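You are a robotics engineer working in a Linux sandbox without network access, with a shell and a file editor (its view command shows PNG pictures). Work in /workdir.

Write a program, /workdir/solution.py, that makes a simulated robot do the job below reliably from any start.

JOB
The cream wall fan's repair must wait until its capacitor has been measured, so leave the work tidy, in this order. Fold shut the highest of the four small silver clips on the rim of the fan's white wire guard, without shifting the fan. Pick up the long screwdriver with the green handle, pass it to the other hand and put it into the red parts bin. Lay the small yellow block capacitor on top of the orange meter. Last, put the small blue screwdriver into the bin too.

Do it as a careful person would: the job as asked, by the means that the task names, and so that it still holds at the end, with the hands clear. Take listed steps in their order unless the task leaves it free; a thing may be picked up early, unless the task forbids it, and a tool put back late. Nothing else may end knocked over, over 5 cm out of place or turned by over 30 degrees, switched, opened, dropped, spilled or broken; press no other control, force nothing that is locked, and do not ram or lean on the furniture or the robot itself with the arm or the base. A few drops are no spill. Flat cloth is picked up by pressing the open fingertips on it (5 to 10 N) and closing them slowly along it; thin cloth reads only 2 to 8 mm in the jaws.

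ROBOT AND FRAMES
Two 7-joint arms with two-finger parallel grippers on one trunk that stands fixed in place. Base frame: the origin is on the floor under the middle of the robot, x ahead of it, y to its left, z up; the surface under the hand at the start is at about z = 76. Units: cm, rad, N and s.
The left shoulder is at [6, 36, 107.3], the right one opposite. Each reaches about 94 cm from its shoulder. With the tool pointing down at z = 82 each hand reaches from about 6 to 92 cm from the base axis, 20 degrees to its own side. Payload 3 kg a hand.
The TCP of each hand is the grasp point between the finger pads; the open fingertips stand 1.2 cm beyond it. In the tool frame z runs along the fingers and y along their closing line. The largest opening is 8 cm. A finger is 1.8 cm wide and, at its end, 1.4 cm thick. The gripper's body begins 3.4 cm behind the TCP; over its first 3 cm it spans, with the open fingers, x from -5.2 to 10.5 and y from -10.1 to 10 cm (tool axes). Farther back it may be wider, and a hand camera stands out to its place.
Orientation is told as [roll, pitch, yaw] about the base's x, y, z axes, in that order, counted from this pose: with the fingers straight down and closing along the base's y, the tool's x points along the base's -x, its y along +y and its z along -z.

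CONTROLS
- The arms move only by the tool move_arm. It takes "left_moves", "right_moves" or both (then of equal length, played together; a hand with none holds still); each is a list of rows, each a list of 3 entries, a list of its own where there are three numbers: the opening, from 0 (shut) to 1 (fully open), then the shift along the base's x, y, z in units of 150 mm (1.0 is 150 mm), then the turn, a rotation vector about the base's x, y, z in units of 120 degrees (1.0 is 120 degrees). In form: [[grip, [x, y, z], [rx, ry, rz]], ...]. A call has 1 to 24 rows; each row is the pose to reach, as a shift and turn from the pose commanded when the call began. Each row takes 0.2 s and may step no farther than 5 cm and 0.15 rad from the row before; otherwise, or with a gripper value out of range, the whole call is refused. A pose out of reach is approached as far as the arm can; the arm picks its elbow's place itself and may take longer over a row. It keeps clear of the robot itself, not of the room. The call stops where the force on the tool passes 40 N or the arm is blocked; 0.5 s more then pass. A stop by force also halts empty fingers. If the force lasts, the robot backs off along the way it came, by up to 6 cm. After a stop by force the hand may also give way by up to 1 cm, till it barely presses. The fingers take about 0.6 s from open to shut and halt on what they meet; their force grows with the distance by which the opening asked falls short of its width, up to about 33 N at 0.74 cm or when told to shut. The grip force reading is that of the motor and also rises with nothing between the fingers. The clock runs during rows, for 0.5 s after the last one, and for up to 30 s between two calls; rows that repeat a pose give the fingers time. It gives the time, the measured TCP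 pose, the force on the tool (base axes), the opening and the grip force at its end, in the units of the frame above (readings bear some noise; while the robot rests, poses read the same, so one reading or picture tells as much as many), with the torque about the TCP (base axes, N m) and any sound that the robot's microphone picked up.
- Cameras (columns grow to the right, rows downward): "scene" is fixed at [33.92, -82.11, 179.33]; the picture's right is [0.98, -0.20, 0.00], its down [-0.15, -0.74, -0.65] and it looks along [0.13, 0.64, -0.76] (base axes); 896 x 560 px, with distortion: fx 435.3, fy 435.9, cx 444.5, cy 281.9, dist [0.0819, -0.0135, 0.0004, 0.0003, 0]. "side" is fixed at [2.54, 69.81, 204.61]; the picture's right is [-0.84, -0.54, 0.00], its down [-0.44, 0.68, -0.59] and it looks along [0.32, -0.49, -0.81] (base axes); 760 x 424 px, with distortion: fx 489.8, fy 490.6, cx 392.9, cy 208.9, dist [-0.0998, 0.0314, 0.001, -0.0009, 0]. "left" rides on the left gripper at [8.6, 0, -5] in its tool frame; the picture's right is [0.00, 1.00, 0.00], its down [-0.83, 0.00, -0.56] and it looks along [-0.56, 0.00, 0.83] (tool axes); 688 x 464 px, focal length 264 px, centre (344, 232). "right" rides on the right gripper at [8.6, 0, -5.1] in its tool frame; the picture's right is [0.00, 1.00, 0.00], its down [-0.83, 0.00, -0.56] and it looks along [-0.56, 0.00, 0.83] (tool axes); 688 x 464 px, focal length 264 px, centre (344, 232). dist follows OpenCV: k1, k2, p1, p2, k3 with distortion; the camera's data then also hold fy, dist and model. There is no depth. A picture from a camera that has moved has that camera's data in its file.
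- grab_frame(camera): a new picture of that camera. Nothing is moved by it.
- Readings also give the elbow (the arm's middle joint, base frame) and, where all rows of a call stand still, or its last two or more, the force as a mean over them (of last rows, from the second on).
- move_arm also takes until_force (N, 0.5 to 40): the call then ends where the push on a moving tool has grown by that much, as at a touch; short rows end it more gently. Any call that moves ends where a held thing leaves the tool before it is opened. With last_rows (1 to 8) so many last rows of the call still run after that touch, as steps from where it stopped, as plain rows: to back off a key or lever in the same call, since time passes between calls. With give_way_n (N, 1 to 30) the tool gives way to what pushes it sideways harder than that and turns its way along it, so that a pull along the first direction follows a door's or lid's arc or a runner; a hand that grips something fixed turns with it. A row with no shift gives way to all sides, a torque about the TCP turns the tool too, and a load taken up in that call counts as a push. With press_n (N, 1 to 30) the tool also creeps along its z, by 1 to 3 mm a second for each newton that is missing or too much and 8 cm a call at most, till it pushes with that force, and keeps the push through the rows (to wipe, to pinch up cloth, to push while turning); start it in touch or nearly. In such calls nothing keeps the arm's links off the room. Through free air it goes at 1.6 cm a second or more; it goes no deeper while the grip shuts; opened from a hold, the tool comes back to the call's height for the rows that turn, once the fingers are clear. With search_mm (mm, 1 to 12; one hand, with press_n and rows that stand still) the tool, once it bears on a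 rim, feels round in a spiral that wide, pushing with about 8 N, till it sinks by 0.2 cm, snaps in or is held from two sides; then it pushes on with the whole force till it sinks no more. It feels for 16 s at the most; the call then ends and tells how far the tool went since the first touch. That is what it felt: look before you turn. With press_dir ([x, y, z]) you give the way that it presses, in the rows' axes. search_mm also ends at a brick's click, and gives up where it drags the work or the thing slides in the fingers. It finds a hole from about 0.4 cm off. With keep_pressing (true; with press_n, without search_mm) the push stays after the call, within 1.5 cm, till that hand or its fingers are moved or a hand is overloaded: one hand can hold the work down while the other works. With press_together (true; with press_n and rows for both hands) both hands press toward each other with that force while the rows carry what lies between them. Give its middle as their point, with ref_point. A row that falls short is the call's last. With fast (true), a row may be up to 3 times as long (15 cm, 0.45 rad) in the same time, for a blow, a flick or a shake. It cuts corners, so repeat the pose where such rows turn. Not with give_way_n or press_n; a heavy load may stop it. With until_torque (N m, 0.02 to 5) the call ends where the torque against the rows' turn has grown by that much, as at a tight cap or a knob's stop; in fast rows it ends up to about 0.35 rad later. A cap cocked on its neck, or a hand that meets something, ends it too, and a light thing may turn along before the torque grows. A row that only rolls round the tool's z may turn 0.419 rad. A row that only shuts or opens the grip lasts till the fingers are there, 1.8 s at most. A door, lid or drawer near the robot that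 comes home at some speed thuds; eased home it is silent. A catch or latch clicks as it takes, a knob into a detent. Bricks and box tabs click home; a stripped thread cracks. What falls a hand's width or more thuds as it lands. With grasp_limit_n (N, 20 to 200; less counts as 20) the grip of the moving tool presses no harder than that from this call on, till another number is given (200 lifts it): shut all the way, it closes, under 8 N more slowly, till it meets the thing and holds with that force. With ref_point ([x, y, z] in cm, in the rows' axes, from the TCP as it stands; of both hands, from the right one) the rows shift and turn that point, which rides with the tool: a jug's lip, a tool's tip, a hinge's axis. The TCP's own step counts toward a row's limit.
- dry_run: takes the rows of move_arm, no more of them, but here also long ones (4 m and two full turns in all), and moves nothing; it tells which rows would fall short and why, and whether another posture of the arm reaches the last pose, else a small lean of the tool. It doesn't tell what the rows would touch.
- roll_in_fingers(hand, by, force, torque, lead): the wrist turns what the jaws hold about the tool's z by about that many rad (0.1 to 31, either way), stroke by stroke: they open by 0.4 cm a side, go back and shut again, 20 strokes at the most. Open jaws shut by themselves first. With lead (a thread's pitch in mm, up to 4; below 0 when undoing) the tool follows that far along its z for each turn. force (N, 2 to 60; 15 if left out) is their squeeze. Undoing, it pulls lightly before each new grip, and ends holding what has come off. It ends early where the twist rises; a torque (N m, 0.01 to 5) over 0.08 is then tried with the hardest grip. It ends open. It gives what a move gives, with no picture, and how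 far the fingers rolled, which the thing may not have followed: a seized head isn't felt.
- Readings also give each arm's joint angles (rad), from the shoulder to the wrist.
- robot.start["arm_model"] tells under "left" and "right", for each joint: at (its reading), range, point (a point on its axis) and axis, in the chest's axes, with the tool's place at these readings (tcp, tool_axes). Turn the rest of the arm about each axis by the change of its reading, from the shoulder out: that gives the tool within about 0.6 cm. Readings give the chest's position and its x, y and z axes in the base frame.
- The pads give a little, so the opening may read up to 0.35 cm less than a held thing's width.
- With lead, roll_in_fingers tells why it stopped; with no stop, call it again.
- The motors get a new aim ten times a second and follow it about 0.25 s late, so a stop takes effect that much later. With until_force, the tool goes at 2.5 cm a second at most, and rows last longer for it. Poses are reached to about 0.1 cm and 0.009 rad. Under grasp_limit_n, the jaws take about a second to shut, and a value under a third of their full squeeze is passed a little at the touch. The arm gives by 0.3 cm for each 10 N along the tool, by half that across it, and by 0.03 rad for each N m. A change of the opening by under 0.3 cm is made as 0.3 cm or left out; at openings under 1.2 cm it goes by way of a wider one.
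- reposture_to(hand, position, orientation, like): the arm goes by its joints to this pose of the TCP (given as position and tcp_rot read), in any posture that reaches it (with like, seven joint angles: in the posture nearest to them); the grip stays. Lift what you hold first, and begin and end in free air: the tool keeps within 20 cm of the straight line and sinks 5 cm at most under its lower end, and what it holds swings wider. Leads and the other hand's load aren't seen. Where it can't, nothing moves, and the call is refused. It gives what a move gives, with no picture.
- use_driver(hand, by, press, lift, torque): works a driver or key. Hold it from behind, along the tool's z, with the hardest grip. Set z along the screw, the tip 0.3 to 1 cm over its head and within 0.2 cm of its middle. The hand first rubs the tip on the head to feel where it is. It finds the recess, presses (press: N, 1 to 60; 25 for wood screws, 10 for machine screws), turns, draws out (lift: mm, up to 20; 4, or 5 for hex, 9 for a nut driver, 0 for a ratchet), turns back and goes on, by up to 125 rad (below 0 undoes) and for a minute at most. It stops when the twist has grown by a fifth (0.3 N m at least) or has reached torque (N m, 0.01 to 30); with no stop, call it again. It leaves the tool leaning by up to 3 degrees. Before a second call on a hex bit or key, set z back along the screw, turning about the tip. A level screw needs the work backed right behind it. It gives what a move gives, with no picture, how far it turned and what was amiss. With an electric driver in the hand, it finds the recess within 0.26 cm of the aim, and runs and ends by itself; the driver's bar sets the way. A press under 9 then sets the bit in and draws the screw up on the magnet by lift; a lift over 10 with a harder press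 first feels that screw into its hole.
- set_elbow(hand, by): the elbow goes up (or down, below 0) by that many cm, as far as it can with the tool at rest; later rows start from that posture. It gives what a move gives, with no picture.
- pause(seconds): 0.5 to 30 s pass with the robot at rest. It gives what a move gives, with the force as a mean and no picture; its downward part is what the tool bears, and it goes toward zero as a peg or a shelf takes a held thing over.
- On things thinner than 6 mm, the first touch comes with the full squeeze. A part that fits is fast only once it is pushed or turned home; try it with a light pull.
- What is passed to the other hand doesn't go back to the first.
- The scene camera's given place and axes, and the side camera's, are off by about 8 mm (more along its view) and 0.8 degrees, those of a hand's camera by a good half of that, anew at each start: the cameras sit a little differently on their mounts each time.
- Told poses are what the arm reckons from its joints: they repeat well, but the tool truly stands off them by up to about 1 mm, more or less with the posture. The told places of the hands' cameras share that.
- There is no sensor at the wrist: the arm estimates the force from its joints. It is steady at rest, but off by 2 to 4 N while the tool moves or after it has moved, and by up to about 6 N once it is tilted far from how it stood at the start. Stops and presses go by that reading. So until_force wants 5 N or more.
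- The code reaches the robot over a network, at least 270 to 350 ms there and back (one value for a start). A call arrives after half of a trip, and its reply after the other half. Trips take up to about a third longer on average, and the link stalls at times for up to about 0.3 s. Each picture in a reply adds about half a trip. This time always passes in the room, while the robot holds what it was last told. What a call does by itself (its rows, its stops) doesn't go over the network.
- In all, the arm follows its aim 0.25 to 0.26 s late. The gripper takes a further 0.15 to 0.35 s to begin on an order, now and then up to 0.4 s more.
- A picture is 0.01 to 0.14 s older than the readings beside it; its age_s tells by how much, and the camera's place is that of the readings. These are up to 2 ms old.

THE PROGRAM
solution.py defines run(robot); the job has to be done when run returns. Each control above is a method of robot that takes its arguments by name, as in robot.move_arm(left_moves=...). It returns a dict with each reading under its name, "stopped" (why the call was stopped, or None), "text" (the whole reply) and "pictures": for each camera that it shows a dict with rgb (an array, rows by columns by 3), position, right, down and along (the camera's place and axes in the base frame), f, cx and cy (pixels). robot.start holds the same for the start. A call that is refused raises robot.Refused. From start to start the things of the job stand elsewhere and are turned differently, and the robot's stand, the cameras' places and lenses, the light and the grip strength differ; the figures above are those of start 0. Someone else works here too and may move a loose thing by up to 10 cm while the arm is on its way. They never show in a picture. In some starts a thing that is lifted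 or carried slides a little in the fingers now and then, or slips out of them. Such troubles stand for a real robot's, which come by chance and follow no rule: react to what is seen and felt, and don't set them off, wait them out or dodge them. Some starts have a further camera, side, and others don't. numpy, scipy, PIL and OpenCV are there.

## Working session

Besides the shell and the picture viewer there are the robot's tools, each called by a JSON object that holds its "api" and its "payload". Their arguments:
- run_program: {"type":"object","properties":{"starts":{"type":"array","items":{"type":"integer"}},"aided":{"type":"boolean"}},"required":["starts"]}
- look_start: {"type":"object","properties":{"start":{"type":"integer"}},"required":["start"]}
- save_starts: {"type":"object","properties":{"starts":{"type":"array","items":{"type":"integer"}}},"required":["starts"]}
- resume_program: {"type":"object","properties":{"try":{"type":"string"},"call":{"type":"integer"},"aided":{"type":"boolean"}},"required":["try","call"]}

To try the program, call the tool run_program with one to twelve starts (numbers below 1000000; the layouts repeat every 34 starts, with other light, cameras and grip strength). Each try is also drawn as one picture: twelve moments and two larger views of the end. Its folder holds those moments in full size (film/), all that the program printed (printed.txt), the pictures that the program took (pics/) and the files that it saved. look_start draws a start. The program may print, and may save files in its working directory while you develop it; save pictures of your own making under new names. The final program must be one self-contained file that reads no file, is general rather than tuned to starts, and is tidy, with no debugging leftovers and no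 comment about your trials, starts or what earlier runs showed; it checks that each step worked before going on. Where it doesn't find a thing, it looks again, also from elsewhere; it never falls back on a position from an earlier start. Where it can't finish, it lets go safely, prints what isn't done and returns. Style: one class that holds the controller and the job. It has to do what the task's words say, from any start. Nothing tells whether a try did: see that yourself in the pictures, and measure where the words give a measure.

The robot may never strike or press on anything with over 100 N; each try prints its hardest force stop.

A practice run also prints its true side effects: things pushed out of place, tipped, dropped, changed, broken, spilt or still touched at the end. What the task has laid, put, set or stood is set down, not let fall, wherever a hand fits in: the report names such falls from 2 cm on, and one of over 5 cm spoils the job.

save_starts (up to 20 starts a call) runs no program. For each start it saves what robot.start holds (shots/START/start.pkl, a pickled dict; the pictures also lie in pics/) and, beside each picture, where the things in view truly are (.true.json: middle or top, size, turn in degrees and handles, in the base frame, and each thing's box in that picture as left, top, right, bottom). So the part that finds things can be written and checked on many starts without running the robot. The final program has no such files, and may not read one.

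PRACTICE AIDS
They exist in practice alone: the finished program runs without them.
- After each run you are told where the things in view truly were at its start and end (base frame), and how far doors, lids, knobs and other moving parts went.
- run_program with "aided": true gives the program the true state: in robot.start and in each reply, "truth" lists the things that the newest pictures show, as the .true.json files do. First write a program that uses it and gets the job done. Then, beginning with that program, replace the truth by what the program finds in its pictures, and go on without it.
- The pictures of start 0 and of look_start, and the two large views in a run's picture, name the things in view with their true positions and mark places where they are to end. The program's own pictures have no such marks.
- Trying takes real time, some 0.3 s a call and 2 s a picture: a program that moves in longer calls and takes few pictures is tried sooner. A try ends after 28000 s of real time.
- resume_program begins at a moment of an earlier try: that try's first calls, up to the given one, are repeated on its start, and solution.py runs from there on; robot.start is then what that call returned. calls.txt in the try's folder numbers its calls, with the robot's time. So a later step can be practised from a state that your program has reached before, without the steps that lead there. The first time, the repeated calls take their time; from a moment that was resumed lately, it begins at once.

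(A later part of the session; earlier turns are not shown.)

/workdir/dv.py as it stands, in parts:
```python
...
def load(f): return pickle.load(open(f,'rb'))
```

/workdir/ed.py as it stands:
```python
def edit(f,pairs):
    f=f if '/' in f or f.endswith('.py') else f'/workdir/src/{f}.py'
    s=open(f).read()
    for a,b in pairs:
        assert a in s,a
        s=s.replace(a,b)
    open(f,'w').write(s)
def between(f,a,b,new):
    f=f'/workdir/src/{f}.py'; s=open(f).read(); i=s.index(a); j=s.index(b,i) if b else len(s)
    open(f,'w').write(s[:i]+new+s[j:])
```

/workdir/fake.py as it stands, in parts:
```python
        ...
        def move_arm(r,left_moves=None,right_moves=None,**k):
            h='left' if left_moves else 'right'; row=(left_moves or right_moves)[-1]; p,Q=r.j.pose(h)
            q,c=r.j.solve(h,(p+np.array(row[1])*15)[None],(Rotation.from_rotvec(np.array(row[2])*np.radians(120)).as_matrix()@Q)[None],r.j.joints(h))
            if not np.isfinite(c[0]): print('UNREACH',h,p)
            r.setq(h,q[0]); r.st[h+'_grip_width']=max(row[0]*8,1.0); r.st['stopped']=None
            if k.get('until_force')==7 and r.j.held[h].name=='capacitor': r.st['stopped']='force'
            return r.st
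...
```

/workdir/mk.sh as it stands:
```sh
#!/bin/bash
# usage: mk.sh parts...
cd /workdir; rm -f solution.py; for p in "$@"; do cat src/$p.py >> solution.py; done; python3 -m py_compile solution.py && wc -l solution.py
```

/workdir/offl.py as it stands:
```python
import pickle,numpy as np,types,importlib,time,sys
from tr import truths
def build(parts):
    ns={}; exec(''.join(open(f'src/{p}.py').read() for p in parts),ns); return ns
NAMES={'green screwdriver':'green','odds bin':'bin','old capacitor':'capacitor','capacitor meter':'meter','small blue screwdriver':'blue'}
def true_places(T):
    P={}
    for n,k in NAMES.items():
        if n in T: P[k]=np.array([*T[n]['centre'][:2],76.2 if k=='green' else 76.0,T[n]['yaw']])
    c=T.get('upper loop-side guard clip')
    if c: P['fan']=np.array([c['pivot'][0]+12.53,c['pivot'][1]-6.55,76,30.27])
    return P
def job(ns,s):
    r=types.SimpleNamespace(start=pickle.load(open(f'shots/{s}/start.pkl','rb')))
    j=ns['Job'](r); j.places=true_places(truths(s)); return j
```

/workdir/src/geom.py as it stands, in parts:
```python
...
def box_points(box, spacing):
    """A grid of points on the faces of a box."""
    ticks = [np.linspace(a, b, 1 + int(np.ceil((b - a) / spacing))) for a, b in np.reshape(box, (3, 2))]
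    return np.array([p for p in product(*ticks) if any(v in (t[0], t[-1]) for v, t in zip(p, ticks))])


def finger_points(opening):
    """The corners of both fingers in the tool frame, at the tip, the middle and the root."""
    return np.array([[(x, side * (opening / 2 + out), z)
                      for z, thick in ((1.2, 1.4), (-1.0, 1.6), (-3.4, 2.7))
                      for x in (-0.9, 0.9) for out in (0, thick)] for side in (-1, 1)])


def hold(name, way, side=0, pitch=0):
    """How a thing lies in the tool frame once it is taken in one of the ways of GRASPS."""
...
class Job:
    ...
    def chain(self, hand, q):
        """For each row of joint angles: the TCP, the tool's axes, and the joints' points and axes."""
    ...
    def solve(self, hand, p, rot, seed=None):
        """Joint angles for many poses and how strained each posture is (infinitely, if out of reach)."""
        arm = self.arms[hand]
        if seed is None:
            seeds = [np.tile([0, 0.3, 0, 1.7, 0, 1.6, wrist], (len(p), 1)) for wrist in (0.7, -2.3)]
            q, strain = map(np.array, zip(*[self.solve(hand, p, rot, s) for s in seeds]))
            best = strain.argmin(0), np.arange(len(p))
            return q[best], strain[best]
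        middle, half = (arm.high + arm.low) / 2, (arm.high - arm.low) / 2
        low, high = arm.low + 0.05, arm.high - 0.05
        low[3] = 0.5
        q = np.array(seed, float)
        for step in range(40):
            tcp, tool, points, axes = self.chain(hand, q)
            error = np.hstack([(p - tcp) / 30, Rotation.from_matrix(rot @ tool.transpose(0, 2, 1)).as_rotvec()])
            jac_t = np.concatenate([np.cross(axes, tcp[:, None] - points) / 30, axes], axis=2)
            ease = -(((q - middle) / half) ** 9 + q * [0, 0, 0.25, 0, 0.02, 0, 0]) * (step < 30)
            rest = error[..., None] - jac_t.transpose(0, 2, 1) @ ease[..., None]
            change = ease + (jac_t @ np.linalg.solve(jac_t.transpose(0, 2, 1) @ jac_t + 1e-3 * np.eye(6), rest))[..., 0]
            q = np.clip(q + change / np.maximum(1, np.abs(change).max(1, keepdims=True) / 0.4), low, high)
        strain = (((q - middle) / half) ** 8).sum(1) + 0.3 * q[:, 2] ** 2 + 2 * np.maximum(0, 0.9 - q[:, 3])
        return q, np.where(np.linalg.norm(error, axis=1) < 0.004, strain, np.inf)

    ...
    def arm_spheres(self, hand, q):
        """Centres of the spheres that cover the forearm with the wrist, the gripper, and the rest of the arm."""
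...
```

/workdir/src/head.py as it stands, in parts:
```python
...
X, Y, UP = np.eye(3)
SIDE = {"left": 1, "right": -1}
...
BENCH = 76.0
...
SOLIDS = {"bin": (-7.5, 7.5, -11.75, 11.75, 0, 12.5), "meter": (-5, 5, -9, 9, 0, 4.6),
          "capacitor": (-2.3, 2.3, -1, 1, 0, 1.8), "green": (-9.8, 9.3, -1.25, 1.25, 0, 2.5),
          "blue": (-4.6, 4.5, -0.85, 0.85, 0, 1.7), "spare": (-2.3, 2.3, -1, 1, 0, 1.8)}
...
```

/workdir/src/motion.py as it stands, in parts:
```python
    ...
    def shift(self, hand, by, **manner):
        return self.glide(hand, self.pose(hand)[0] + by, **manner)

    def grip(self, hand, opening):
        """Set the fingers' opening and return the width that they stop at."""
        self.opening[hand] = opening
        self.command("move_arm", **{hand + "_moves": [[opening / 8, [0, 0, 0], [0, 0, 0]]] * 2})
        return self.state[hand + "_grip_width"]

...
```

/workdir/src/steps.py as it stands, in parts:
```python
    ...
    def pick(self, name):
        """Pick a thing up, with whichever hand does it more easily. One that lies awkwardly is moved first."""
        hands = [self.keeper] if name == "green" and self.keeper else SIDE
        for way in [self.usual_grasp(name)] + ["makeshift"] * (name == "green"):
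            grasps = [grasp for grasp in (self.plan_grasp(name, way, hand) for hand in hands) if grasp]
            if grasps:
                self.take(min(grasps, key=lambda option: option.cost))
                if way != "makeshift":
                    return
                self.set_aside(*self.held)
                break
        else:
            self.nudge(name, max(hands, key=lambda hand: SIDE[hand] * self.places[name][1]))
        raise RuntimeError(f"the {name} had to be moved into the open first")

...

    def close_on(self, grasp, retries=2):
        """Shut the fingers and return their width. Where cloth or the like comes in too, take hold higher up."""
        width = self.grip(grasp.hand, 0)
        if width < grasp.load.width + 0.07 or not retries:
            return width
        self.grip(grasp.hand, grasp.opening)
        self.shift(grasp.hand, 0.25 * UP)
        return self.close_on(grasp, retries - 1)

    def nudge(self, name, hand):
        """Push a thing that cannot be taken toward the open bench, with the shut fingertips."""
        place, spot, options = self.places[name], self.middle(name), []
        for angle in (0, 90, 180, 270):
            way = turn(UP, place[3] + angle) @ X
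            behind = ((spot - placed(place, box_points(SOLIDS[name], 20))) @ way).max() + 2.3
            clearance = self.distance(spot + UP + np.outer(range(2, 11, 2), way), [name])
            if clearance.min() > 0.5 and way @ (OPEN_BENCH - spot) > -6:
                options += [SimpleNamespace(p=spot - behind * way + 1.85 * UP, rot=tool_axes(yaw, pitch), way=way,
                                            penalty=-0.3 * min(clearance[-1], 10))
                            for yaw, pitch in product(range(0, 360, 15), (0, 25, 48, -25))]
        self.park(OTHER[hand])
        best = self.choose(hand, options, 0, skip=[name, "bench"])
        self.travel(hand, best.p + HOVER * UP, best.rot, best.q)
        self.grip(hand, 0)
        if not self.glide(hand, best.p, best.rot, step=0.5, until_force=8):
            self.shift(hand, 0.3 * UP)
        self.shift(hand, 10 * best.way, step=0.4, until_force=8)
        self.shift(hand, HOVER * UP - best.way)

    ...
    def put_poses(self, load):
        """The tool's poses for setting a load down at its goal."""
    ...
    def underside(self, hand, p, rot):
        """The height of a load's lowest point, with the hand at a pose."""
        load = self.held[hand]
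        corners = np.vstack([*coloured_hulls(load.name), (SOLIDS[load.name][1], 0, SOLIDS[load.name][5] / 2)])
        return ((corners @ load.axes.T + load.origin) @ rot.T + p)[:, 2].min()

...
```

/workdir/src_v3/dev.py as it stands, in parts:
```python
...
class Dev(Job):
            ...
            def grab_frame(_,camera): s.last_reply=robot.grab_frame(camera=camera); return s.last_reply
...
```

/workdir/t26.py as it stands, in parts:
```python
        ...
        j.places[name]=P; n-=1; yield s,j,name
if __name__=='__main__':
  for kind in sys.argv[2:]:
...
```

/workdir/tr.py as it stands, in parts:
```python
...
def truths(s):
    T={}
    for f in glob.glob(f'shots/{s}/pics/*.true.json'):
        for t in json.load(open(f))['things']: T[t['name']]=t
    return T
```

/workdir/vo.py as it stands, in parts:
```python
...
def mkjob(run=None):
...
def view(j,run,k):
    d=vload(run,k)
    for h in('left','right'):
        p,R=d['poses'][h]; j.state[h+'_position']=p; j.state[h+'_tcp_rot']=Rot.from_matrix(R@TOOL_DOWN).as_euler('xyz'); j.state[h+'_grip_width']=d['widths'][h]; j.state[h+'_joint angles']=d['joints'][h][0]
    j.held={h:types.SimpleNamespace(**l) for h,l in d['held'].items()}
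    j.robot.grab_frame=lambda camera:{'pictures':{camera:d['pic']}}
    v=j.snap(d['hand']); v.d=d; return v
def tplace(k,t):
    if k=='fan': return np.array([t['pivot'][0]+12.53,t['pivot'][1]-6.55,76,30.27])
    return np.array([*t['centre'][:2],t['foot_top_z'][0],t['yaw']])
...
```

View /workdir/v/a.png

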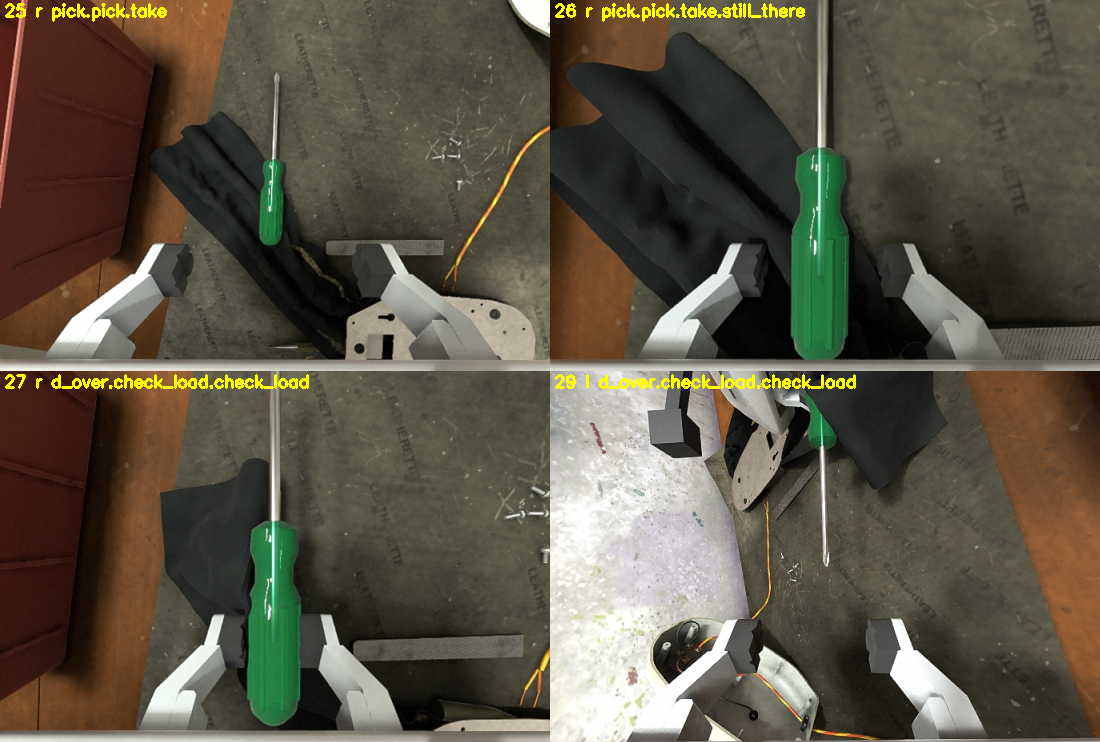

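```bash
cd /workdir; cat > t32.py <<'E'
from vo import *
import re
j=mkjob()
print(j.arms['left'].low,j.arms['left'].high)
def sv(h,q):
    tcp,tool,pts,ax=j.chain(h,np.array([q],float)); J=np.concatenate([np.cross(ax,tcp[:,None]-pts)/30,ax],axis=2)[0]
    return np.linalg.svd(J,compute_uv=False)[-1]
print(sv('left',[0.5,0.1,-0.5,2.9,0.2,0.2,-1.6]))
R=[]
for f in glob.glob('runs/02[3-9]*/log.txt'):
    for l in open(f):
        m=re.match(r'\s+\d+ (\S+) ([lr]) (\[.*?\]) F(\[.*?\]) w\S+ q(\[.*?\])(.*)',l)
        if m and ('lower' in m[1] or 'put.glide' in m[1] or 'take.glide' in m[1] or 'pick.glide' in m[1]):
            R.append((sv({'l':'left','r':'right'}[m[2]],eval(m[5])),f[5:17],m[1],m[5],m[4],m[6][:70]))
R.sort()
for r in R[:14]: print('%.3f'%r[0],*r[1:])
print(np.percentile([r[0] for r in R],[1,5,25,50]))
E
python3 t32.py; sed -n 265,279p runs/029_start32/log.txt | cut -c1-170; grep -n -B3 -A3 "^18[0-9] \|^ *2[01][0-9]" runs/029_start15/calls.txt | head -0; awk '$2>205 && $2<216' runs/029_start15/calls.txt
```

```text
[-2.86234 -1.72788 -2.86234  0.10472 -2.86234 -0.57596 -3.64774] [2.86234 1.72788 2.86234 3.03687 2.86234 3.12414 2.07694]
0.12145549107841234
0.013 026_start24/ pick.glide [0.8, 1.4, 0.0, 0.5, -0.0, 2.0, 0.0] [-2, 0, 0]  
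0.056 028_start31/ pick.take.glide [1.7, 0.0, -1.5, 2.9, 2.1, 0.1, 0.8] [2, 1, -1]  
0.062 028_start28/ pick.take.glide [0.3, 0.1, 0.1, 2.9, 0.5, 0.0, -0.7] [0, 0, 0]  
0.067 029_start32/ pick.pick.take.glide [0.1, -0.1, -0.0, 3.0, 2.7, 0.0, 0.4] [0, 1, 0]  
0.073 023_start7/l pick.glide [-0.4, 0.2, -0.1, 2.7, -1.7, 0.0, -1.3] [1, -1, 2]  
0.076 026_start24/ pick.glide [0.2, 0.1, -0.3, 2.8, 2.9, -0.0, 0.4] [-2, 0, 1]  
0.089 026_start24/ pick.glide [0.8, 1.3, 0.0, 0.7, 0.0, 1.9, 0.0] [-2, 1, 1]  
0.091 028_start28/ pick.take.glide [0.3, 1.3, -0.0, 0.7, 0.1, 1.3, 0.5] [0, -1, 0]  
0.100 027_start27/ pick.take.glide [0.6, 1.3, 0.0, 0.7, 0.6, 1.2, 1.3] [1, 1, -2]  
0.115 029_start32/ put.put.lower.glide [0.5, 0.0, -0.6, 2.9, 0.0, 0.2, -1.5] [-1, 0, 1]  
0.121 029_start32/ put.put.lower.glide [0.5, 0.1, -0.5, 2.9, 0.2, 0.2, -1.6] [-1, 0, 0]  stopped in row 8 (left hand): the force on the tool passed its limit 
0.121 029_start32/ put.put.lower.shift.glide [0.5, 0.1, -0.5, 2.9, 0.2, 0.2, -1.6] [-1, 0, -1]  
0.124 028_start28/ pick.take.glide [0.1, 0.3, 0.3, 2.8, 0.6, -0.1, -0.8] [-1, -1, -2]  
0.125 026_start26/ pick.glide [0.9, -0.0, -0.6, 2.9, 2.4, 0.1, -2.8] [0, 0, -2]  
[0.07563785 0.14613034 0.251431   0.32282766]
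  582 pick.pick.take.travel.swing.swing l [26.5, 0.9, 91.8] F[0, 0, 1] w4.5 q[1.0, -0.1, 0.0, 2.7, 0.0, 0.6, -0.6] 
  [pic 49 left pick.pick.take]
LOC capacitor [26.4, 0.8, 76.0, 88.4] err [-0.06, -0.12, 0.0, 0.36] [(0.91, 26, 1, 88)]
  584 pick.pick.take.grip l [26.5, 0.9, 91.8] F[0, 0, 1] w4.5 q[1.0, -0.1, 0.0, 2.7, 0.0, 0.6, -0.6] 
  589 pick.pick.take.glide l [26.4, 0.8, 81.8] F[-1, -1, 1] w4.5 q[1.0, 0.2, 0.0, 2.7, -0.0, 0.3, -0.5] 
  592 pick.pick.take.glide l [26.5, 0.7, 77.7] F[-2, -1, 1] w4.5 q[1.0, 0.3, 0.0, 2.7, -0.1, 0.2, -0.5] 
  [pic 50 left pick.pick.take.still_there]
STILL capacitor score 0.83 apart 0.10 err [-0.06, -0.12, 0.0, 0.36]
  595 pick.pick.take.close_on.grip l [26.5, 0.7, 77.7] F[-2, -1, 1] w1.93 q[1.0, 0.3, 0.0, 2.7, -0.1, 0.2, -0.5] 
  598 pick.pick.take.shift.glide l [26.5, 0.7, 83.7] F[-1, 0, -2] w1.93 q[1.0, 0.1, 0.1, 2.7, -0.0, 0.3, -0.5] 
  602 put.put.travel.carry.carry l [39.5, 39.2, 85.6] F[0, -1, -1] w1.93 q[0.4, -0.1, -0.6, 2.9, -0.2, 0.3, -1.3] 
  [pic 51 left put.put.still_there]
STILL meter score 0.90 apart 0.26 err [0.01, -0.09, 0.0, -0.53]
  605 put.put.lower.glide l [39.5, 39.1, 82.2] F[-1, 0, 1] w1.93 q[0.5, 0.0, -0.6, 2.9, 0.0, 0.2, -1.5] 
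  608 put.put.lower.glide l [39.6, 39.2, 81.4] F[-1, 0, 0] w1.93 q[0.5, 0.1, -0.5, 2.9, 0.2, 0.2, -1.6] stopped in row 8 (left hand): the force on the tool passed its lim
73 207.4 s move_arm
74 209.8 s move_arm
75 210.1 s grab_frame
76 213.4 s move_arm
```

```bash
cd /workdir; cat > solution.py <<'E'
import numpy as np
def run(robot):
    def mv(w,dz,n=2,**k):
        r=robot.move_arm(right_moves=[[w/8,[0,0,dz/15*(i+1)/n],[0,0,0]] for i in range(n)],**k)
        print(w,dz,r['right_position'],r['right_wrist_force'],r['right_grip_width'],(r['stopped'] or '')[:40]); return r['right_grip_width']
    w=mv(0,0)
    for k in range(2):
        if w<2.43: break
        mv(w+0.6,0); mv(w+0.6,2.5,3); mv(w+0.6,-2.3,5,until_force=8); w=mv(0,0)
    mv(0,8,6); robot.grab_frame(camera='right'); robot.grab_frame(camera='scene')
E
```

```text
(no output)
```

{"api": "resume_program", "payload": {"try": "029_start15", "call": 75, "aided": true}}

```text
start 15: the program ran to its end; ended at 223 s after 8 calls; force stops 0; side effects: green screwdriver is still touched; green screwdriver was dropped, not set down; green screwdriver was let fall 13 cm into its place; picture: runs/030_start15/film.png
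truly, at the start (base frame, cm): upper loop-side guard clip middle [78.3, 32.6, 106.0], turned to 80.0 degrees (shut 0.0, open 80.0); green screwdriver middle [83.2, -20.3, 77.4], turned 11.0 degrees; odds bin middle [43.0, -21.0, 82.2], turned -5.0 degrees; old capacitor middle [25.7, 6.2, 76.9], turned -146.0 degrees; capacitor meter middle [30.6, 29.0, 78.3], turned 38.0 degrees; small blue screwdriver middle [29.8, -25.0, 76.8], turned -62.0 degrees
truly, at the end (base frame, cm): upper loop-side guard clip middle [79.2, 32.9, 106.3], turned to 0.1 degrees (shut 0.0, open 80.0); green screwdriver middle [65.9, -18.8, 85.2], turned 96.0 degrees; odds bin middle [43.0, -21.0, 82.2], turned -5.0 degrees; old capacitor middle [25.7, 6.2, 76.9], turned -146.0 degrees; capacitor meter middle [30.6, 29.0, 78.3], turned 38.0 degrees; small blue screwdriver middle [29.8, -25.0, 76.8], turned -62.0 degrees; flat file middle [80.5, -27.2, 76.4], turned 9.0 degrees; drift punch middle [73.0, -40.9, 76.8], turned -168.0 degrees; long black cloth middle [81.0, -36.8, 77.2], its own corners [[86.2, -45.9, 76.5], [92.8, -59.3, 76.0], [60.3, -13.7, 76.2], [51.9, -21.0, 76.1]], 50% lying open; plate screw middle [84.4, -15.8, 76.4], turned -70.0 degrees; plate screw middle [86.2, -15.4, 76.4], turned -85.0 degrees; plate screw middle [87.6, -18.6, 76.4], turned 20.0 degrees; plate screw middle [85.9, -13.7, 76.4], turned -115.0 degrees; stripped mains lead end middle [89.5, -29.7, 76.3], turned -94.0 degrees; pliers handle middle [88.8, -33.6, 77.0], turned to 0.5 degrees (shut 0.0, open 32.0); back plate middle [88.6, -37.4, 78.0], turned 8.0 degrees
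truly, parts that move: upper loop-side guard clip turns from 0 (shut) to 80 (open) degrees: 80 at the start, 0.1 to 80 on the way, 0.1 at the end; fan head turns from 0 (shut) to 35 (open) degrees: 0.1 at the start, 0.1 to 0.1 on the way, 0.1 at the end; pliers handle turns from 0 (shut) to 32 (open) degrees: 0.2 at the start, 0.2 to 0.5 on the way, 0.5 at the end; meter test key slides from 0 (shut) to 2 (open) mm: -0 at the start, -0 to -0 on the way, -0 at the end; fan rotor turns from 0 (shut) to 360 (open) degrees: -0 at the start, -0.1 to -0 on the way, -0.1 at the end; fan tilt joint turns from 0 (shut) to 25 (open) degrees: -0 at the start, -0 to -0 on the way, -0 at the end; upper neck-side guard clip turns from 0 (shut) to 80 (open) degrees: 80 at the start, 80 to 80 on the way, 80 at the end
0 0 [66.56, -24.57, 78.01] [1.1, -0.1, 1.4] 2.5 
3.1 0 [66.56, -24.57, 78.01] [1.2, -0.2, 1.7] 3.09 
3.1 2.5 [66.53, -24.59, 80.49] [-0.9, -0.5, 1.0] 3.09 
3.1 -2.3 [66.59, -24.61, 78.23] [-1.3, -0.3, 1.3] 3.09 
0 0 [66.62, -24.64, 78.26] [-0.7, -0.6, 3.7] 2.35 
0 8 [66.56, -24.57, 86.2] [0.0, 1.5, -1.5] 2.35
```

```bash
cd /workdir; cat > e32.py <<'E'
from ed import *
between('steps','    def close_on(','    def nudge(','''    def close_on(self, grasp, retries=2):
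        """Shut the fingers and return their width. Cloth that comes in too is stripped off along the thing."""
        width = self.grip(grasp.hand, 0)
        if width < grasp.load.width + 0.07 or not retries:
            return width
        self.grip(grasp.hand, width + 0.6)
        self.shift(grasp.hand, 2.5 * UP, step=1.0)
        self.shift(grasp.hand, -2.35 * UP, step=0.5, until_force=8)
        return self.close_on(grasp, retries - 1)

''')
edit('steps',[('''key=lambda hand: SIDE[hand] * self.places[name][1]))''','''key=lambda hand: SIDE[hand] * self.places[name][1] + 60 * (hand in hands)))'''),
('self.nudge(name, max(hands, ','self.nudge(name, max(SIDE, ')])
edit('geom',[('''        strain = (((q - middle) / half) ** 8).sum(1) + 0.3 * q[:, 2] ** 2 + 2 * np.maximum(0, 0.9 - q[:, 3])
''','''        elbow = 2 * np.maximum(0, 0.9 - q[:, 3]) + 4 * np.maximum(0, q[:, 3] - 2.7)
        strain = (((q - middle) / half) ** 8).sum(1) + 0.3 * q[:, 2] ** 2 + elbow
''')])
E
python3 e32.py; ./mk.sh head geom motion cam vis steps dev; awk 'length>120{print FILENAME": "FNR}' src/{head,geom,motion,cam,vis,steps}.py; python3 -m pyflakes solution.py 2>&1 | head
```

```text
1240 solution.py
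python3.13: No module named pyflakes
```

{"api": "run_program", "payload": {"starts": [0,1,2,3,4,5,12,14], "aided": true}}

```text
start 0: the program ran to its end; ended at 443 s after 156 calls; force stops 0; side effects: none; picture: runs/031_start0/film.png
truly, at the start (base frame, cm): upper loop-side guard clip middle [78.3, 22.6, 106.0], turned to 80.0 degrees (shut 0.0, open 80.0); green screwdriver middle [83.2, -30.3, 77.4], turned 11.0 degrees; odds bin middle [35.5, -23.6, 82.2], turned -90.0 degrees; old capacitor middle [45.2, 2.3, 76.9], turned 146.0 degrees; capacitor meter middle [30.5, 23.3, 78.3], turned -54.0 degrees; small blue screwdriver middle [47.1, -53.8, 76.8], turned 56.0 degrees
truly, at the end (base frame, cm): green screwdriver middle [35.9, -23.7, 77.6], turned -180.0 degrees; odds bin middle [35.5, -23.6, 82.2], turned -90.0 degrees; old capacitor middle [30.5, 23.7, 80.5], turned 127.0 degrees; capacitor meter middle [30.5, 23.3, 78.3], turned -54.0 degrees; small blue screwdriver middle [32.9, -25.9, 77.7], turned 82.0 degrees
truly, parts that move: upper loop-side guard clip turns from 0 (shut) to 80 (open) degrees: 80 at the start, 0.1 to 80 on the way, 0.1 at the end; fan head turns from 0 (shut) to 35 (open) degrees: 0.1 at the start, 0.1 to 0.1 on the way, 0.1 at the end; pliers handle turns from 0 (shut) to 32 (open) degrees: 0.2 at the start, 0.2 to 0.2 on the way, 0.2 at the end; meter test key slides from 0 (shut) to 2 (open) mm: -0 at the start, -0 to -0 on the way, -0 at the end; fan rotor turns from 0 (shut) to 360 (open) degrees: -0 at the start, -0 to -0 on the way, -0 at the end; fan tilt joint turns from 0 (shut) to 25 (open) degrees: -0 at the start, -0 to -0 on the way, -0 at the end; meter needle turns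 from 0 (shut) to 90 (open) degrees: 0 at the start, 0 to 0 on the way, 0 at the end; upper neck-side guard clip turns from 0 (shut) to 80 (open) degrees: 80 at the start, 80 to 80 on the way, 80 at the end
Trying to put the blue screwdriver in the bin: the blue is not between the fingers.
All done.

start 1: the program ran to its end; ended at 395 s after 143 calls; force stops 0; side effects: none; picture: runs/031_start1/film.png
truly, at the start (base frame, cm): upper loop-side guard clip middle [83.3, 37.7, 106.0], turned to 80.0 degrees (shut 0.0, open 80.0); green screwdriver middle [88.2, -15.2, 77.4], turned 11.0 degrees; odds bin middle [43.9, -10.3, 82.2], turned -17.0 degrees; old capacitor middle [50.3, 12.4, 76.9], turned -33.0 degrees; capacitor meter middle [40.2, 25.3, 78.3], turned -52.0 degrees; small blue screwdriver middle [34.2, -39.7, 76.8], turned -24.0 degrees
truly, at the end (base frame, cm): green screwdriver middle [43.7, -10.6, 77.6], turned -107.0 degrees; odds bin middle [43.9, -10.3, 82.2], turned -17.0 degrees; old capacitor middle [40.0, 25.9, 80.5], turned 126.0 degrees; capacitor meter middle [40.2, 25.3, 78.3], turned -53.0 degrees; small blue screwdriver middle [41.4, -12.0, 77.8], turned -14.0 degrees
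truly, parts that move: upper loop-side guard clip turns from 0 (shut) to 80 (open) degrees: 80 at the start, 0.1 to 80 on the way, 0.1 at the end; pliers handle turns from 0 (shut) to 32 (open) degrees: 0.2 at the start, 0.2 to 0.2 on the way, 0.2 at the end; meter test key slides from 0 (shut) to 2 (open) mm: -0 at the start, -0 to -0 on the way, -0 at the end; fan head turns from 0 (shut) to 35 (open) degrees: 0.1 at the start, 0.1 to 0.1 on the way, 0.1 at the end; fan rotor turns from 0 (shut) to 360 (open) degrees: -0 at the start, -0 to -0 on the way, -0 at the end; fan tilt joint turns from 0 (shut) to 25 (open) degrees: -0 at the start, -0 to -0 on the way, 0 at the end; meter needle turns from 0 (shut) to 90 (open) degrees: 0 at the start, 0 to 0 on the way, 0 at the end; fan speed knob turns from 0 (shut) to 135 (open) degrees: 0 at the start, 0 to 0 on the way, 0 at the end
All done.

start 2: the program ran to its end; ended at 420 s after 152 calls; force stops 0; side effects: none; picture: runs/031_start2/film.png
truly, at the start (base frame, cm): upper loop-side guard clip middle [83.3, 37.6, 106.0], turned to 80.0 degrees (shut 0.0, open 80.0); green screwdriver middle [88.2, -15.3, 77.4], turned 11.0 degrees; odds bin middle [38.6, -18.1, 82.2], turned -74.0 degrees; old capacitor middle [47.5, -2.6, 76.9], turned -177.0 degrees; capacitor meter middle [33.2, 33.6, 78.3], turned 14.0 degrees; small blue screwdriver middle [46.8, -38.2, 76.8], turned 105.0 degrees
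truly, at the end (base frame, cm): upper loop-side guard clip middle [84.3, 37.9, 106.3], turned to 0.0 degrees (shut 0.0, open 80.0); green screwdriver middle [38.0, -18.3, 77.6], turned 16.0 degrees; odds bin middle [38.6, -18.1, 82.2], turned -74.0 degrees; old capacitor middle [32.7, 33.8, 80.5], turned -168.0 degrees; capacitor meter middle [33.2, 33.6, 78.3], turned 14.0 degrees; small blue screwdriver middle [36.6, -21.1, 78.2], turned 91.0 degrees
truly, parts that move: upper loop-side guard clip turns from 0 (shut) to 80 (open) degrees: 80 at the start, 0 to 80 on the way, 0 at the end; pliers handle turns from 0 (shut) to 32 (open) degrees: 0.2 at the start, 0.2 to 0.2 on the way, 0.2 at the end; meter test key slides from 0 (shut) to 2 (open) mm: -0 at the start, -0 to -0 on the way, -0 at the end; meter needle turns from 0 (shut) to 90 (open) degrees: 0 at the start, 0 to 0 on the way, 0 at the end; fan head turns from 0 (shut) to 35 (open) degrees: 0.1 at the start, 0.1 to 0.1 on the way, 0.1 at the end; fan rotor turns from 0 (shut) to 360 (open) degrees: -0 at the start, -0.2 to -0 on the way, -0.2 at the end; fan tilt joint turns from 0 (shut) to 25 (open) degrees: -0 at the start, -0 to -0 on the way, -0 at the end; upper neck-side guard clip turns from 0 (shut) to 80 (open) degrees: 80 at the start, 80 to 80 on the way, 80 at the end
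All done.

start 3: the program ran to its end; ended at 412 s after 144 calls; force stops 0; side effects: none; picture: runs/031_start3/film.png
truly, at the start (base frame, cm): upper loop-side guard clip middle [78.3, 32.6, 106.0], turned to 80.0 degrees (shut 0.0, open 80.0); green screwdriver middle [83.2, -20.3, 77.4], turned 11.0 degrees; odds bin middle [38.8, -17.0, 82.2], turned 27.0 degrees; old capacitor middle [28.9, 3.6, 76.9], turned 47.0 degrees; capacitor meter middle [32.0, 15.0, 78.3], turned 108.0 degrees; small blue screwdriver middle [44.5, -37.2, 76.8], turned 4.0 degrees; meter test key middle [38.9, 17.2, 79.8], slid to -0.0 (shut 0.0, open 0.2)
truly, at the end (base frame, cm): upper loop-side guard clip middle [79.2, 32.9, 106.3], turned to 0.1 degrees (shut 0.0, open 80.0); green screwdriver middle [39.4, -17.4, 77.6], turned 114.0 degrees; odds bin middle [38.8, -17.0, 82.2], turned 27.0 degrees; old capacitor middle [31.7, 14.7, 80.5], turned 108.0 degrees; capacitor meter middle [32.2, 15.1, 78.3], turned 108.0 degrees; small blue screwdriver middle [38.5, -20.1, 78.3], turned 29.0 degrees
truly, parts that move: upper loop-side guard clip turns from 0 (shut) to 80 (open) degrees: 80 at the start, 0.1 to 80 on the way, 0.1 at the end; meter test key slides from 0 (shut) to 2 (open) mm: -0 at the start, -0 to -0 on the way, -0 at the end; fan head turns from 0 (shut) to 35 (open) degrees: 0.1 at the start, 0.1 to 0.1 on the way, 0.1 at the end; pliers handle turns from 0 (shut) to 32 (open) degrees: 0.2 at the start, 0.2 to 0.2 on the way, 0.2 at the end; meter needle turns from 0 (shut) to 90 (open) degrees: 0 at the start, 0 to 0 on the way, 0 at the end; fan rotor turns from 0 (shut) to 360 (open) degrees: -0 at the start, -0.1 to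 -0 on the way, -0.1 at the end; fan tilt joint turns from 0 (shut) to 25 (open) degrees: -0 at the start, -0 to -0 on the way, -0 at the end; upper neck-side guard clip turns from 0 (shut) to 80 (open) degrees: 80 at the start, 80 to 80 on the way, 80 at the end
All done.

start 4: the program ran to its end; ended at 388 s after 148 calls; force stops 0; side effects: none; picture: runs/031_start4/film.png
truly, at the start (base frame, cm): upper loop-side guard clip middle [78.3, 32.6, 106.0], turned to 80.0 degrees (shut 0.0, open 80.0); green screwdriver middle [83.2, -20.3, 77.4], turned 11.0 degrees; odds bin middle [29.6, -20.5, 82.2], turned -5.0 degrees; old capacitor middle [42.5, 0.8, 76.9], turned -170.0 degrees; capacitor meter middle [28.6, 10.2, 78.3], turned -9.0 degrees; small blue screwdriver middle [46.6, -20.4, 76.8], turned 15.0 degrees
truly, at the end (base frame, cm): green screwdriver middle [63.8, 14.9, 77.4], turned -120.0 degrees; odds bin middle [29.6, -20.5, 82.2], turned -5.0 degrees; old capacitor middle [42.5, 0.8, 76.9], turned -170.0 degrees; capacitor meter middle [28.6, 10.2, 78.3], turned -9.0 degrees; small blue screwdriver middle [46.6, -20.4, 76.8], turned 15.0 degrees
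truly, parts that move: upper loop-side guard clip turns from 0 (shut) to 80 (open) degrees: 80 at the start, 0.1 to 80 on the way, 0.1 at the end; fan head turns from 0 (shut) to 35 (open) degrees: 0.1 at the start, 0.1 to 0.1 on the way, 0.1 at the end; meter test key slides from 0 (shut) to 2 (open) mm: -0 at the start, -0 to -0 on the way, -0 at the end; pliers handle turns from 0 (shut) to 32 (open) degrees: 0.2 at the start, 0.2 to 0.2 on the way, 0.2 at the end; meter needle turns from 0 (shut) to 90 (open) degrees: 0 at the start, 0 to 0 on the way, 0 at the end; fan rotor turns from 0 (shut) to 360 (open) degrees: -0 at the start, -0.1 to -0 on the way, -0.1 at the end; fan tilt joint turns from 0 (shut) to 25 (open) degrees: -0 at the start, -0 to -0 on the way, -0 at the end; lower loop-side guard clip turns from 0 (shut) to 80 (open) degrees: 80 at the start, 80 to 80 on the way, 80 at the end
Trying to pass the green screwdriver over and put it in the bin: the left hand has no clear way there.
Trying to pass the green screwdriver over and put it in the bin: the left hand has no clear way there.
Trying to pass the green screwdriver over and put it in the bin: the left hand has no clear way there.
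Trying to pass the green screwdriver over and put it in the bin: the left hand has no clear way there.
Trying to pass the green screwdriver over and put it in the bin: the left hand has no clear way there.
Not done: pass the green screwdriver over and put it in the bin; lay the capacitor on the meter; put the blue screwdriver in the bin.

start 5: the program ran to its end; ended at 417 s after 147 calls; force stops 0; side effects: none; picture: runs/031_start5/film.png
truly, at the start (base frame, cm): upper loop-side guard clip middle [88.3, 32.6, 106.0], turned to 80.0 degrees (shut 0.0, open 80.0); green screwdriver middle [93.2, -20.3, 77.4], turned 11.0 degrees; odds bin middle [43.0, -17.9, 82.2], turned 27.0 degrees; old capacitor middle [53.6, 3.6, 76.9], turned 40.0 degrees; capacitor meter middle [44.7, 21.6, 78.3], turned 156.0 degrees; small blue screwdriver middle [36.6, -39.5, 76.8], turned -90.0 degrees
truly, at the end (base frame, cm): upper loop-side guard clip middle [89.2, 32.9, 106.3], turned to 0.1 degrees (shut 0.0, open 80.0); green screwdriver middle [43.1, -18.4, 77.6], turned 117.0 degrees; odds bin middle [43.0, -17.9, 82.2], turned 27.0 degrees; old capacitor middle [44.2, 21.4, 80.5], turned 155.0 degrees; capacitor meter middle [44.7, 21.6, 78.3], turned 156.0 degrees; small blue screwdriver middle [42.1, -21.1, 78.3], turned 27.0 degrees
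truly, parts that move: upper loop-side guard clip turns from 0 (shut) to 80 (open) degrees: 80 at the start, 0.1 to 80 on the way, 0.1 at the end; meter test key slides from 0 (shut) to 2 (open) mm: -0 at the start, -0 to -0 on the way, -0 at the end; fan head turns from 0 (shut) to 35 (open) degrees: 0.1 at the start, 0.1 to 0.1 on the way, 0.1 at the end; meter needle turns from 0 (shut) to 90 (open) degrees: 0 at the start, 0 to 0 on the way, 0 at the end; fan rotor turns from 0 (shut) to 360 (open) degrees: -0 at the start, -0.1 to -0 on the way, -0.1 at the end; fan tilt joint turns from 0 (shut) to 25 (open) degrees: -0 at the start, -0 to -0 on the way, -0 at the end; upper neck-side guard clip turns from 0 (shut) to 80 (open) degrees: 80 at the start, 80 to 80 on the way, 80 at the end; lower neck-side guard clip turns from 0 (shut) to 80 (open) degrees: 80 at the start, 80 to 80 on the way, 80 at the end
All done.

start 12: the program ran to its end; ended at 431 s after 150 calls; force stops 0; side effects: none; picture: runs/031_start12/film.png
truly, at the start (base frame, cm): upper loop-side guard clip middle [78.3, 32.7, 106.0], turned to 80.0 degrees (shut 0.0, open 80.0); green screwdriver middle [83.2, -20.2, 77.4], turned 11.0 degrees; odds bin middle [39.1, -14.4, 82.2], turned -85.0 degrees; old capacitor middle [35.1, 0.3, 76.9], turned 38.0 degrees; capacitor meter middle [45.2, 30.4, 78.3], turned -60.0 degrees; small blue screwdriver middle [44.4, -38.1, 76.8], turned 85.0 degrees
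truly, at the end (base frame, cm): upper loop-side guard clip middle [79.2, 32.9, 106.3], turned to 0.1 degrees (shut 0.0, open 80.0); green screwdriver middle [38.6, -14.7, 77.6], turned -176.0 degrees; odds bin middle [39.1, -14.4, 82.2], turned -85.0 degrees; old capacitor middle [45.6, 30.2, 80.8], turned -59.0 degrees; capacitor meter middle [45.2, 30.4, 78.3], turned -60.0 degrees; small blue screwdriver middle [36.7, -16.6, 77.8], turned 88.0 degrees
truly, parts that move: upper loop-side guard clip turns from 0 (shut) to 80 (open) degrees: 80 at the start, 0.1 to 80 on the way, 0.1 at the end; fan head turns from 0 (shut) to 35 (open) degrees: 0.1 at the start, 0.1 to 0.1 on the way, 0.1 at the end; pliers handle turns from 0 (shut) to 32 (open) degrees: 0.2 at the start, 0.2 to 0.2 on the way, 0.2 at the end; meter test key slides from 0 (shut) to 2 (open) mm: -0 at the start, -0 to -0 on the way, -0 at the end; meter needle turns from 0 (shut) to 90 (open) degrees: 0 at the start, 0 to 0 on the way, 0 at the end; fan rotor turns from 0 (shut) to 360 (open) degrees: -0 at the start, -0 to -0 on the way, -0 at the end; fan tilt joint turns from 0 (shut) to 25 (open) degrees: -0 at the start, -0 to -0 on the way, -0 at the end; upper neck-side guard clip turns from 0 (shut) to 80 (open) degrees: 80 at the start, 80 to 80 on the way, 80 at the end
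All done.

start 14: the program ran to its end; ended at 424 s after 157 calls; force stops 0; side effects: none; picture: runs/031_start14/film.png
truly, at the start (base frame, cm): upper loop-side guard clip middle [83.3, 37.7, 106.0], turned to 80.0 degrees (shut 0.0, open 80.0); green screwdriver middle [88.2, -15.2, 77.4], turned 11.0 degrees; odds bin middle [44.0, -17.1, 82.2], turned -89.0 degrees; old capacitor middle [31.5, 14.2, 76.9], turned 105.0 degrees; capacitor meter middle [45.0, 42.6, 78.3], turned 29.0 degrees; small blue screwdriver middle [33.2, -36.4, 76.8], turned 90.0 degrees
truly, at the end (base frame, cm): green screwdriver middle [44.3, -17.1, 77.6], turned -179.0 degrees; odds bin middle [44.0, -17.1, 82.2], turned -89.0 degrees; old capacitor middle [44.4, 42.7, 80.5], turned -152.0 degrees; capacitor meter middle [45.0, 42.6, 78.3], turned 29.0 degrees; small blue screwdriver middle [41.7, -19.2, 77.8], turned 86.0 degrees
truly, parts that move: upper loop-side guard clip turns from 0 (shut) to 80 (open) degrees: 80 at the start, 0.1 to 80 on the way, 0.1 at the end; pliers handle turns from 0 (shut) to 32 (open) degrees: 0.2 at the start, 0.2 to 0.2 on the way, 0.2 at the end; meter test key slides from 0 (shut) to 2 (open) mm: -0 at the start, -0 to -0 on the way, -0 at the end; fan head turns from 0 (shut) to 35 (open) degrees: 0.1 at the start, 0.1 to 0.1 on the way, 0.1 at the end; fan rotor turns from 0 (shut) to 360 (open) degrees: -0 at the start, -0 to -0 on the way, -0 at the end; fan tilt joint turns from 0 (shut) to 25 (open) degrees: -0 at the start, -0 to -0 on the way, -0 at the end; meter needle turns from 0 (shut) to 90 (open) degrees: 0 at the start, 0 to 0 on the way, 0 at the end; upper neck-side guard clip turns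 from 0 (shut) to 80 (open) degrees: 80 at the start, 80 to 80 on the way, 80 at the end
Trying to put the blue screwdriver in the bin: the blue is not between the fingers.
All done.
```

```bash
cd /workdir; sed -n 1,40p t26.py; cat > t33.py <<'E'
from vo import *
import json
def truth(s):
    T={}
    for f in glob.glob(f'shots/{s}/pics/*.true.json'):
        d=json.load(open(f)); d=d if isinstance(d,list) else d.get('things',d)
        for t in d: T[t['name']]=t
    return T
if __name__=='__main__':
  j=mkjob(); print(j.parked)
  for h in SIDE: j.state[h+'_joint angles']=j.parked[h][0]
  sph=np.hstack(j.arm_spheres('right',j.parked['right']))[0]; print(sph.round(0))
  for s in range(34):
    t=truth(s)['odds bin']; j.places={'bin':tplace('bin',t),'fan':np.array([100,40,76,30.])}
    l=hold('green','shaft'); j.held={'left':l}; opts=j.put_poses(l)
    rise=(BENCH+12.5+3.3-j.underside('left',opts[0].p,opts[0].rot))*UP
    out=[]
    for o in opts:
        r=[]
        for p in (o.p,o.p+rise):
            q,c=j.solve('left',p[None],o.rot[None]); f,g,_=j.arm_spheres('left',q)
            pts=np.vstack([finger_points(2).reshape(-1,3),box_points(SOLIDS['green'],4)@l.axes.T+l.origin])@o.rot.T+p
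            D=[np.linalg.norm(a[:,None]-sph,axis=-1)-k for a,k in((f[0],12.5),(g[0],12.5),(pts,6.5))]
            r.append([round(float(d.min()),1) for d in D]+[round(float(c[0]),1)])
        out.append(r)
    if min(min(min(x[:3]) for x in r) for r in out)<5: print(s,j.places['bin'].round(),out)
E
python3 t33.py
```

```text
# how often is a dropped or moved thing graspable
from offl import *
import collections
ns=build(['head','geom','motion','cam','vis','steps']); globals().update({k:v for k,v in ns.items() if not k.startswith('__') and k not in('run',)})
def edge(j): f=j.places['fan']; return f[0]-71.5,f[1]-66
def cases(kind,n,seed=0):
    rng=np.random.default_rng(seed); J={}
    while n:
        s=int(rng.integers(34)); j=job(ns,s)
        if len(j.places)<6: continue
        name=kind.split('_')[0]; a=j.places[name][:2].copy(); b=j.places[GOALS[name]][:2]
        if kind=='green_taker': a=np.array([66+(j.places['fan'][0]>100)*6,-15+(j.places['fan'][0]>100)*6]); j.keeper='left'; j.passed=True
        if kind=='green_giver': b=np.array([66,-15])
        if kind.endswith('moved'):
            t=rng.uniform(0,6.28); xy=a+rng.uniform(5,10)*np.array([np.cos(t),np.sin(t)]); yaw=j.places[name][3]+rng.normal()*15
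        else: xy=a+(b-a)*np.clip(rng.uniform(-0.4,1.3),0,1)+rng.normal(size=2)*4.5; yaw=rng.uniform(0,360)
        P=np.array([*xy,76,yaw]); del j.places[name]
        if name=='blue': j.places.pop('green',0)
        if name=='capacitor': j.places.pop('green',0)
        pts=placed(P,box_points(SOLIDS[name],1.5))
        ex,ey=edge(j)
        if j.distance(pts).min()<(1.5 if kind.endswith('moved') else 0) or xy[0]<ex+1 or xy[1]<ey+1: continue
        j.places[name]=P; n-=1; yield s,j,name
if __name__=='__main__':
  for kind in sys.argv[2:]:
    c=collections.Counter(); t=time.time(); bad=[]
    for s,j,name in cases(kind,int(sys.argv[1])):
        hands=[j.taker] if j.taker else SIDE
        ok=any(j.plan_grasp(name,h) for h in hands); c[ok]+=1
        if not ok: bad.append((s,j.places[name][[0,1,3]].round().astype(int).tolist(),round(float(j.distance(j.middle(name)[None]+UP,[name])[0]),1)))
    print(kind,dict(c),'%.0fs'%(time.time()-t),bad[:14])
{'left': array([[-1.02673532, -0.23759692, -0.02228976,  1.89873942, -0.0052768 ,
         1.48041028, -1.04768836]]), 'right': array([[-1.02574733, -0.23801079, -0.02227577,  1.89903716, -0.00525036,
         1.48056609, -1.04701029]])}
[[ 26. -70. 145.]
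 [ 20. -74. 145.]
 [ 15. -65. 146.]
 [ 14. -55. 146.]
 [ 12. -46. 147.]
 [  7. -38. 148.]
 [ 30. -85. 132.]
 [ 30. -71. 132.]
 [ 24. -78. 131.]
 [ 30. -78. 140.]
 [ 12. -32. 107.]
 [ 12. -33. 118.]
 [ 12. -33. 129.]
 [ 12. -33. 140.]
 [  0. -40. 107.]
 [  0. -40. 118.]
 [  0. -40. 129.]
 [  0. -40. 140.]
 [  6. -36.  95.]
 [  6. -36.  83.]]
0 [ 36. -24.  76. -90.] [[[10.0, 16.2, 17.5, 0.0], [10.6, 12.3, 14.9, 0.0]], [[4.2, 8.2, 17.6, 0.0], [4.8, 5.6, 11.3, 0.0]]]
4 [ 30. -20.  76.  -5.] [[[15.3, 12.7, 16.9, 0.5], [11.3, 6.9, 14.2, inf]], [[1.9, 5.8, 15.7, 0.0], [2.6, 0.0, 8.1, 0.0]]]
7 [ 32. -18.  76. 101.] [[[7.2, 7.6, 17.0, 0.0], [7.7, 4.5, 10.5, 0.0]], [[11.6, 15.6, 16.9, 0.1], [12.3, 11.6, 14.6, 0.1]]]
9 [ 37. -32.  76.  14.] [[[6.6, 9.5, 21.0, 0.3], [6.3, 5.0, 14.2, 0.3]], [[3.9, 12.3, 22.7, 0.6], [3.8, 7.0, 16.8, inf]]]
10 [ 32. -22.  76. -10.] [[[15.4, 13.3, 17.6, 0.6], [7.2, 9.0, 15.0, inf]], [[1.4, 6.4, 16.5, 0.0], [2.1, 0.9, 9.0, 0.0]]]
27 [ 34. -21.  76. 122.] [[[3.7, 7.1, 16.8, 0.0], [4.3, 6.3, 10.7, 0.0]], [[10.7, 15.7, 16.6, 0.2], [12.1, 11.6, 14.2, 0.2]]]
32 [ 30. -18.  76.  73.] [[[10.1, 7.2, 17.7, 0.0], [10.5, 2.0, 10.4, 0.0]], [[9.4, 13.6, 19.0, 0.0], [9.9, 9.9, 16.2, 0.0]]]
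```

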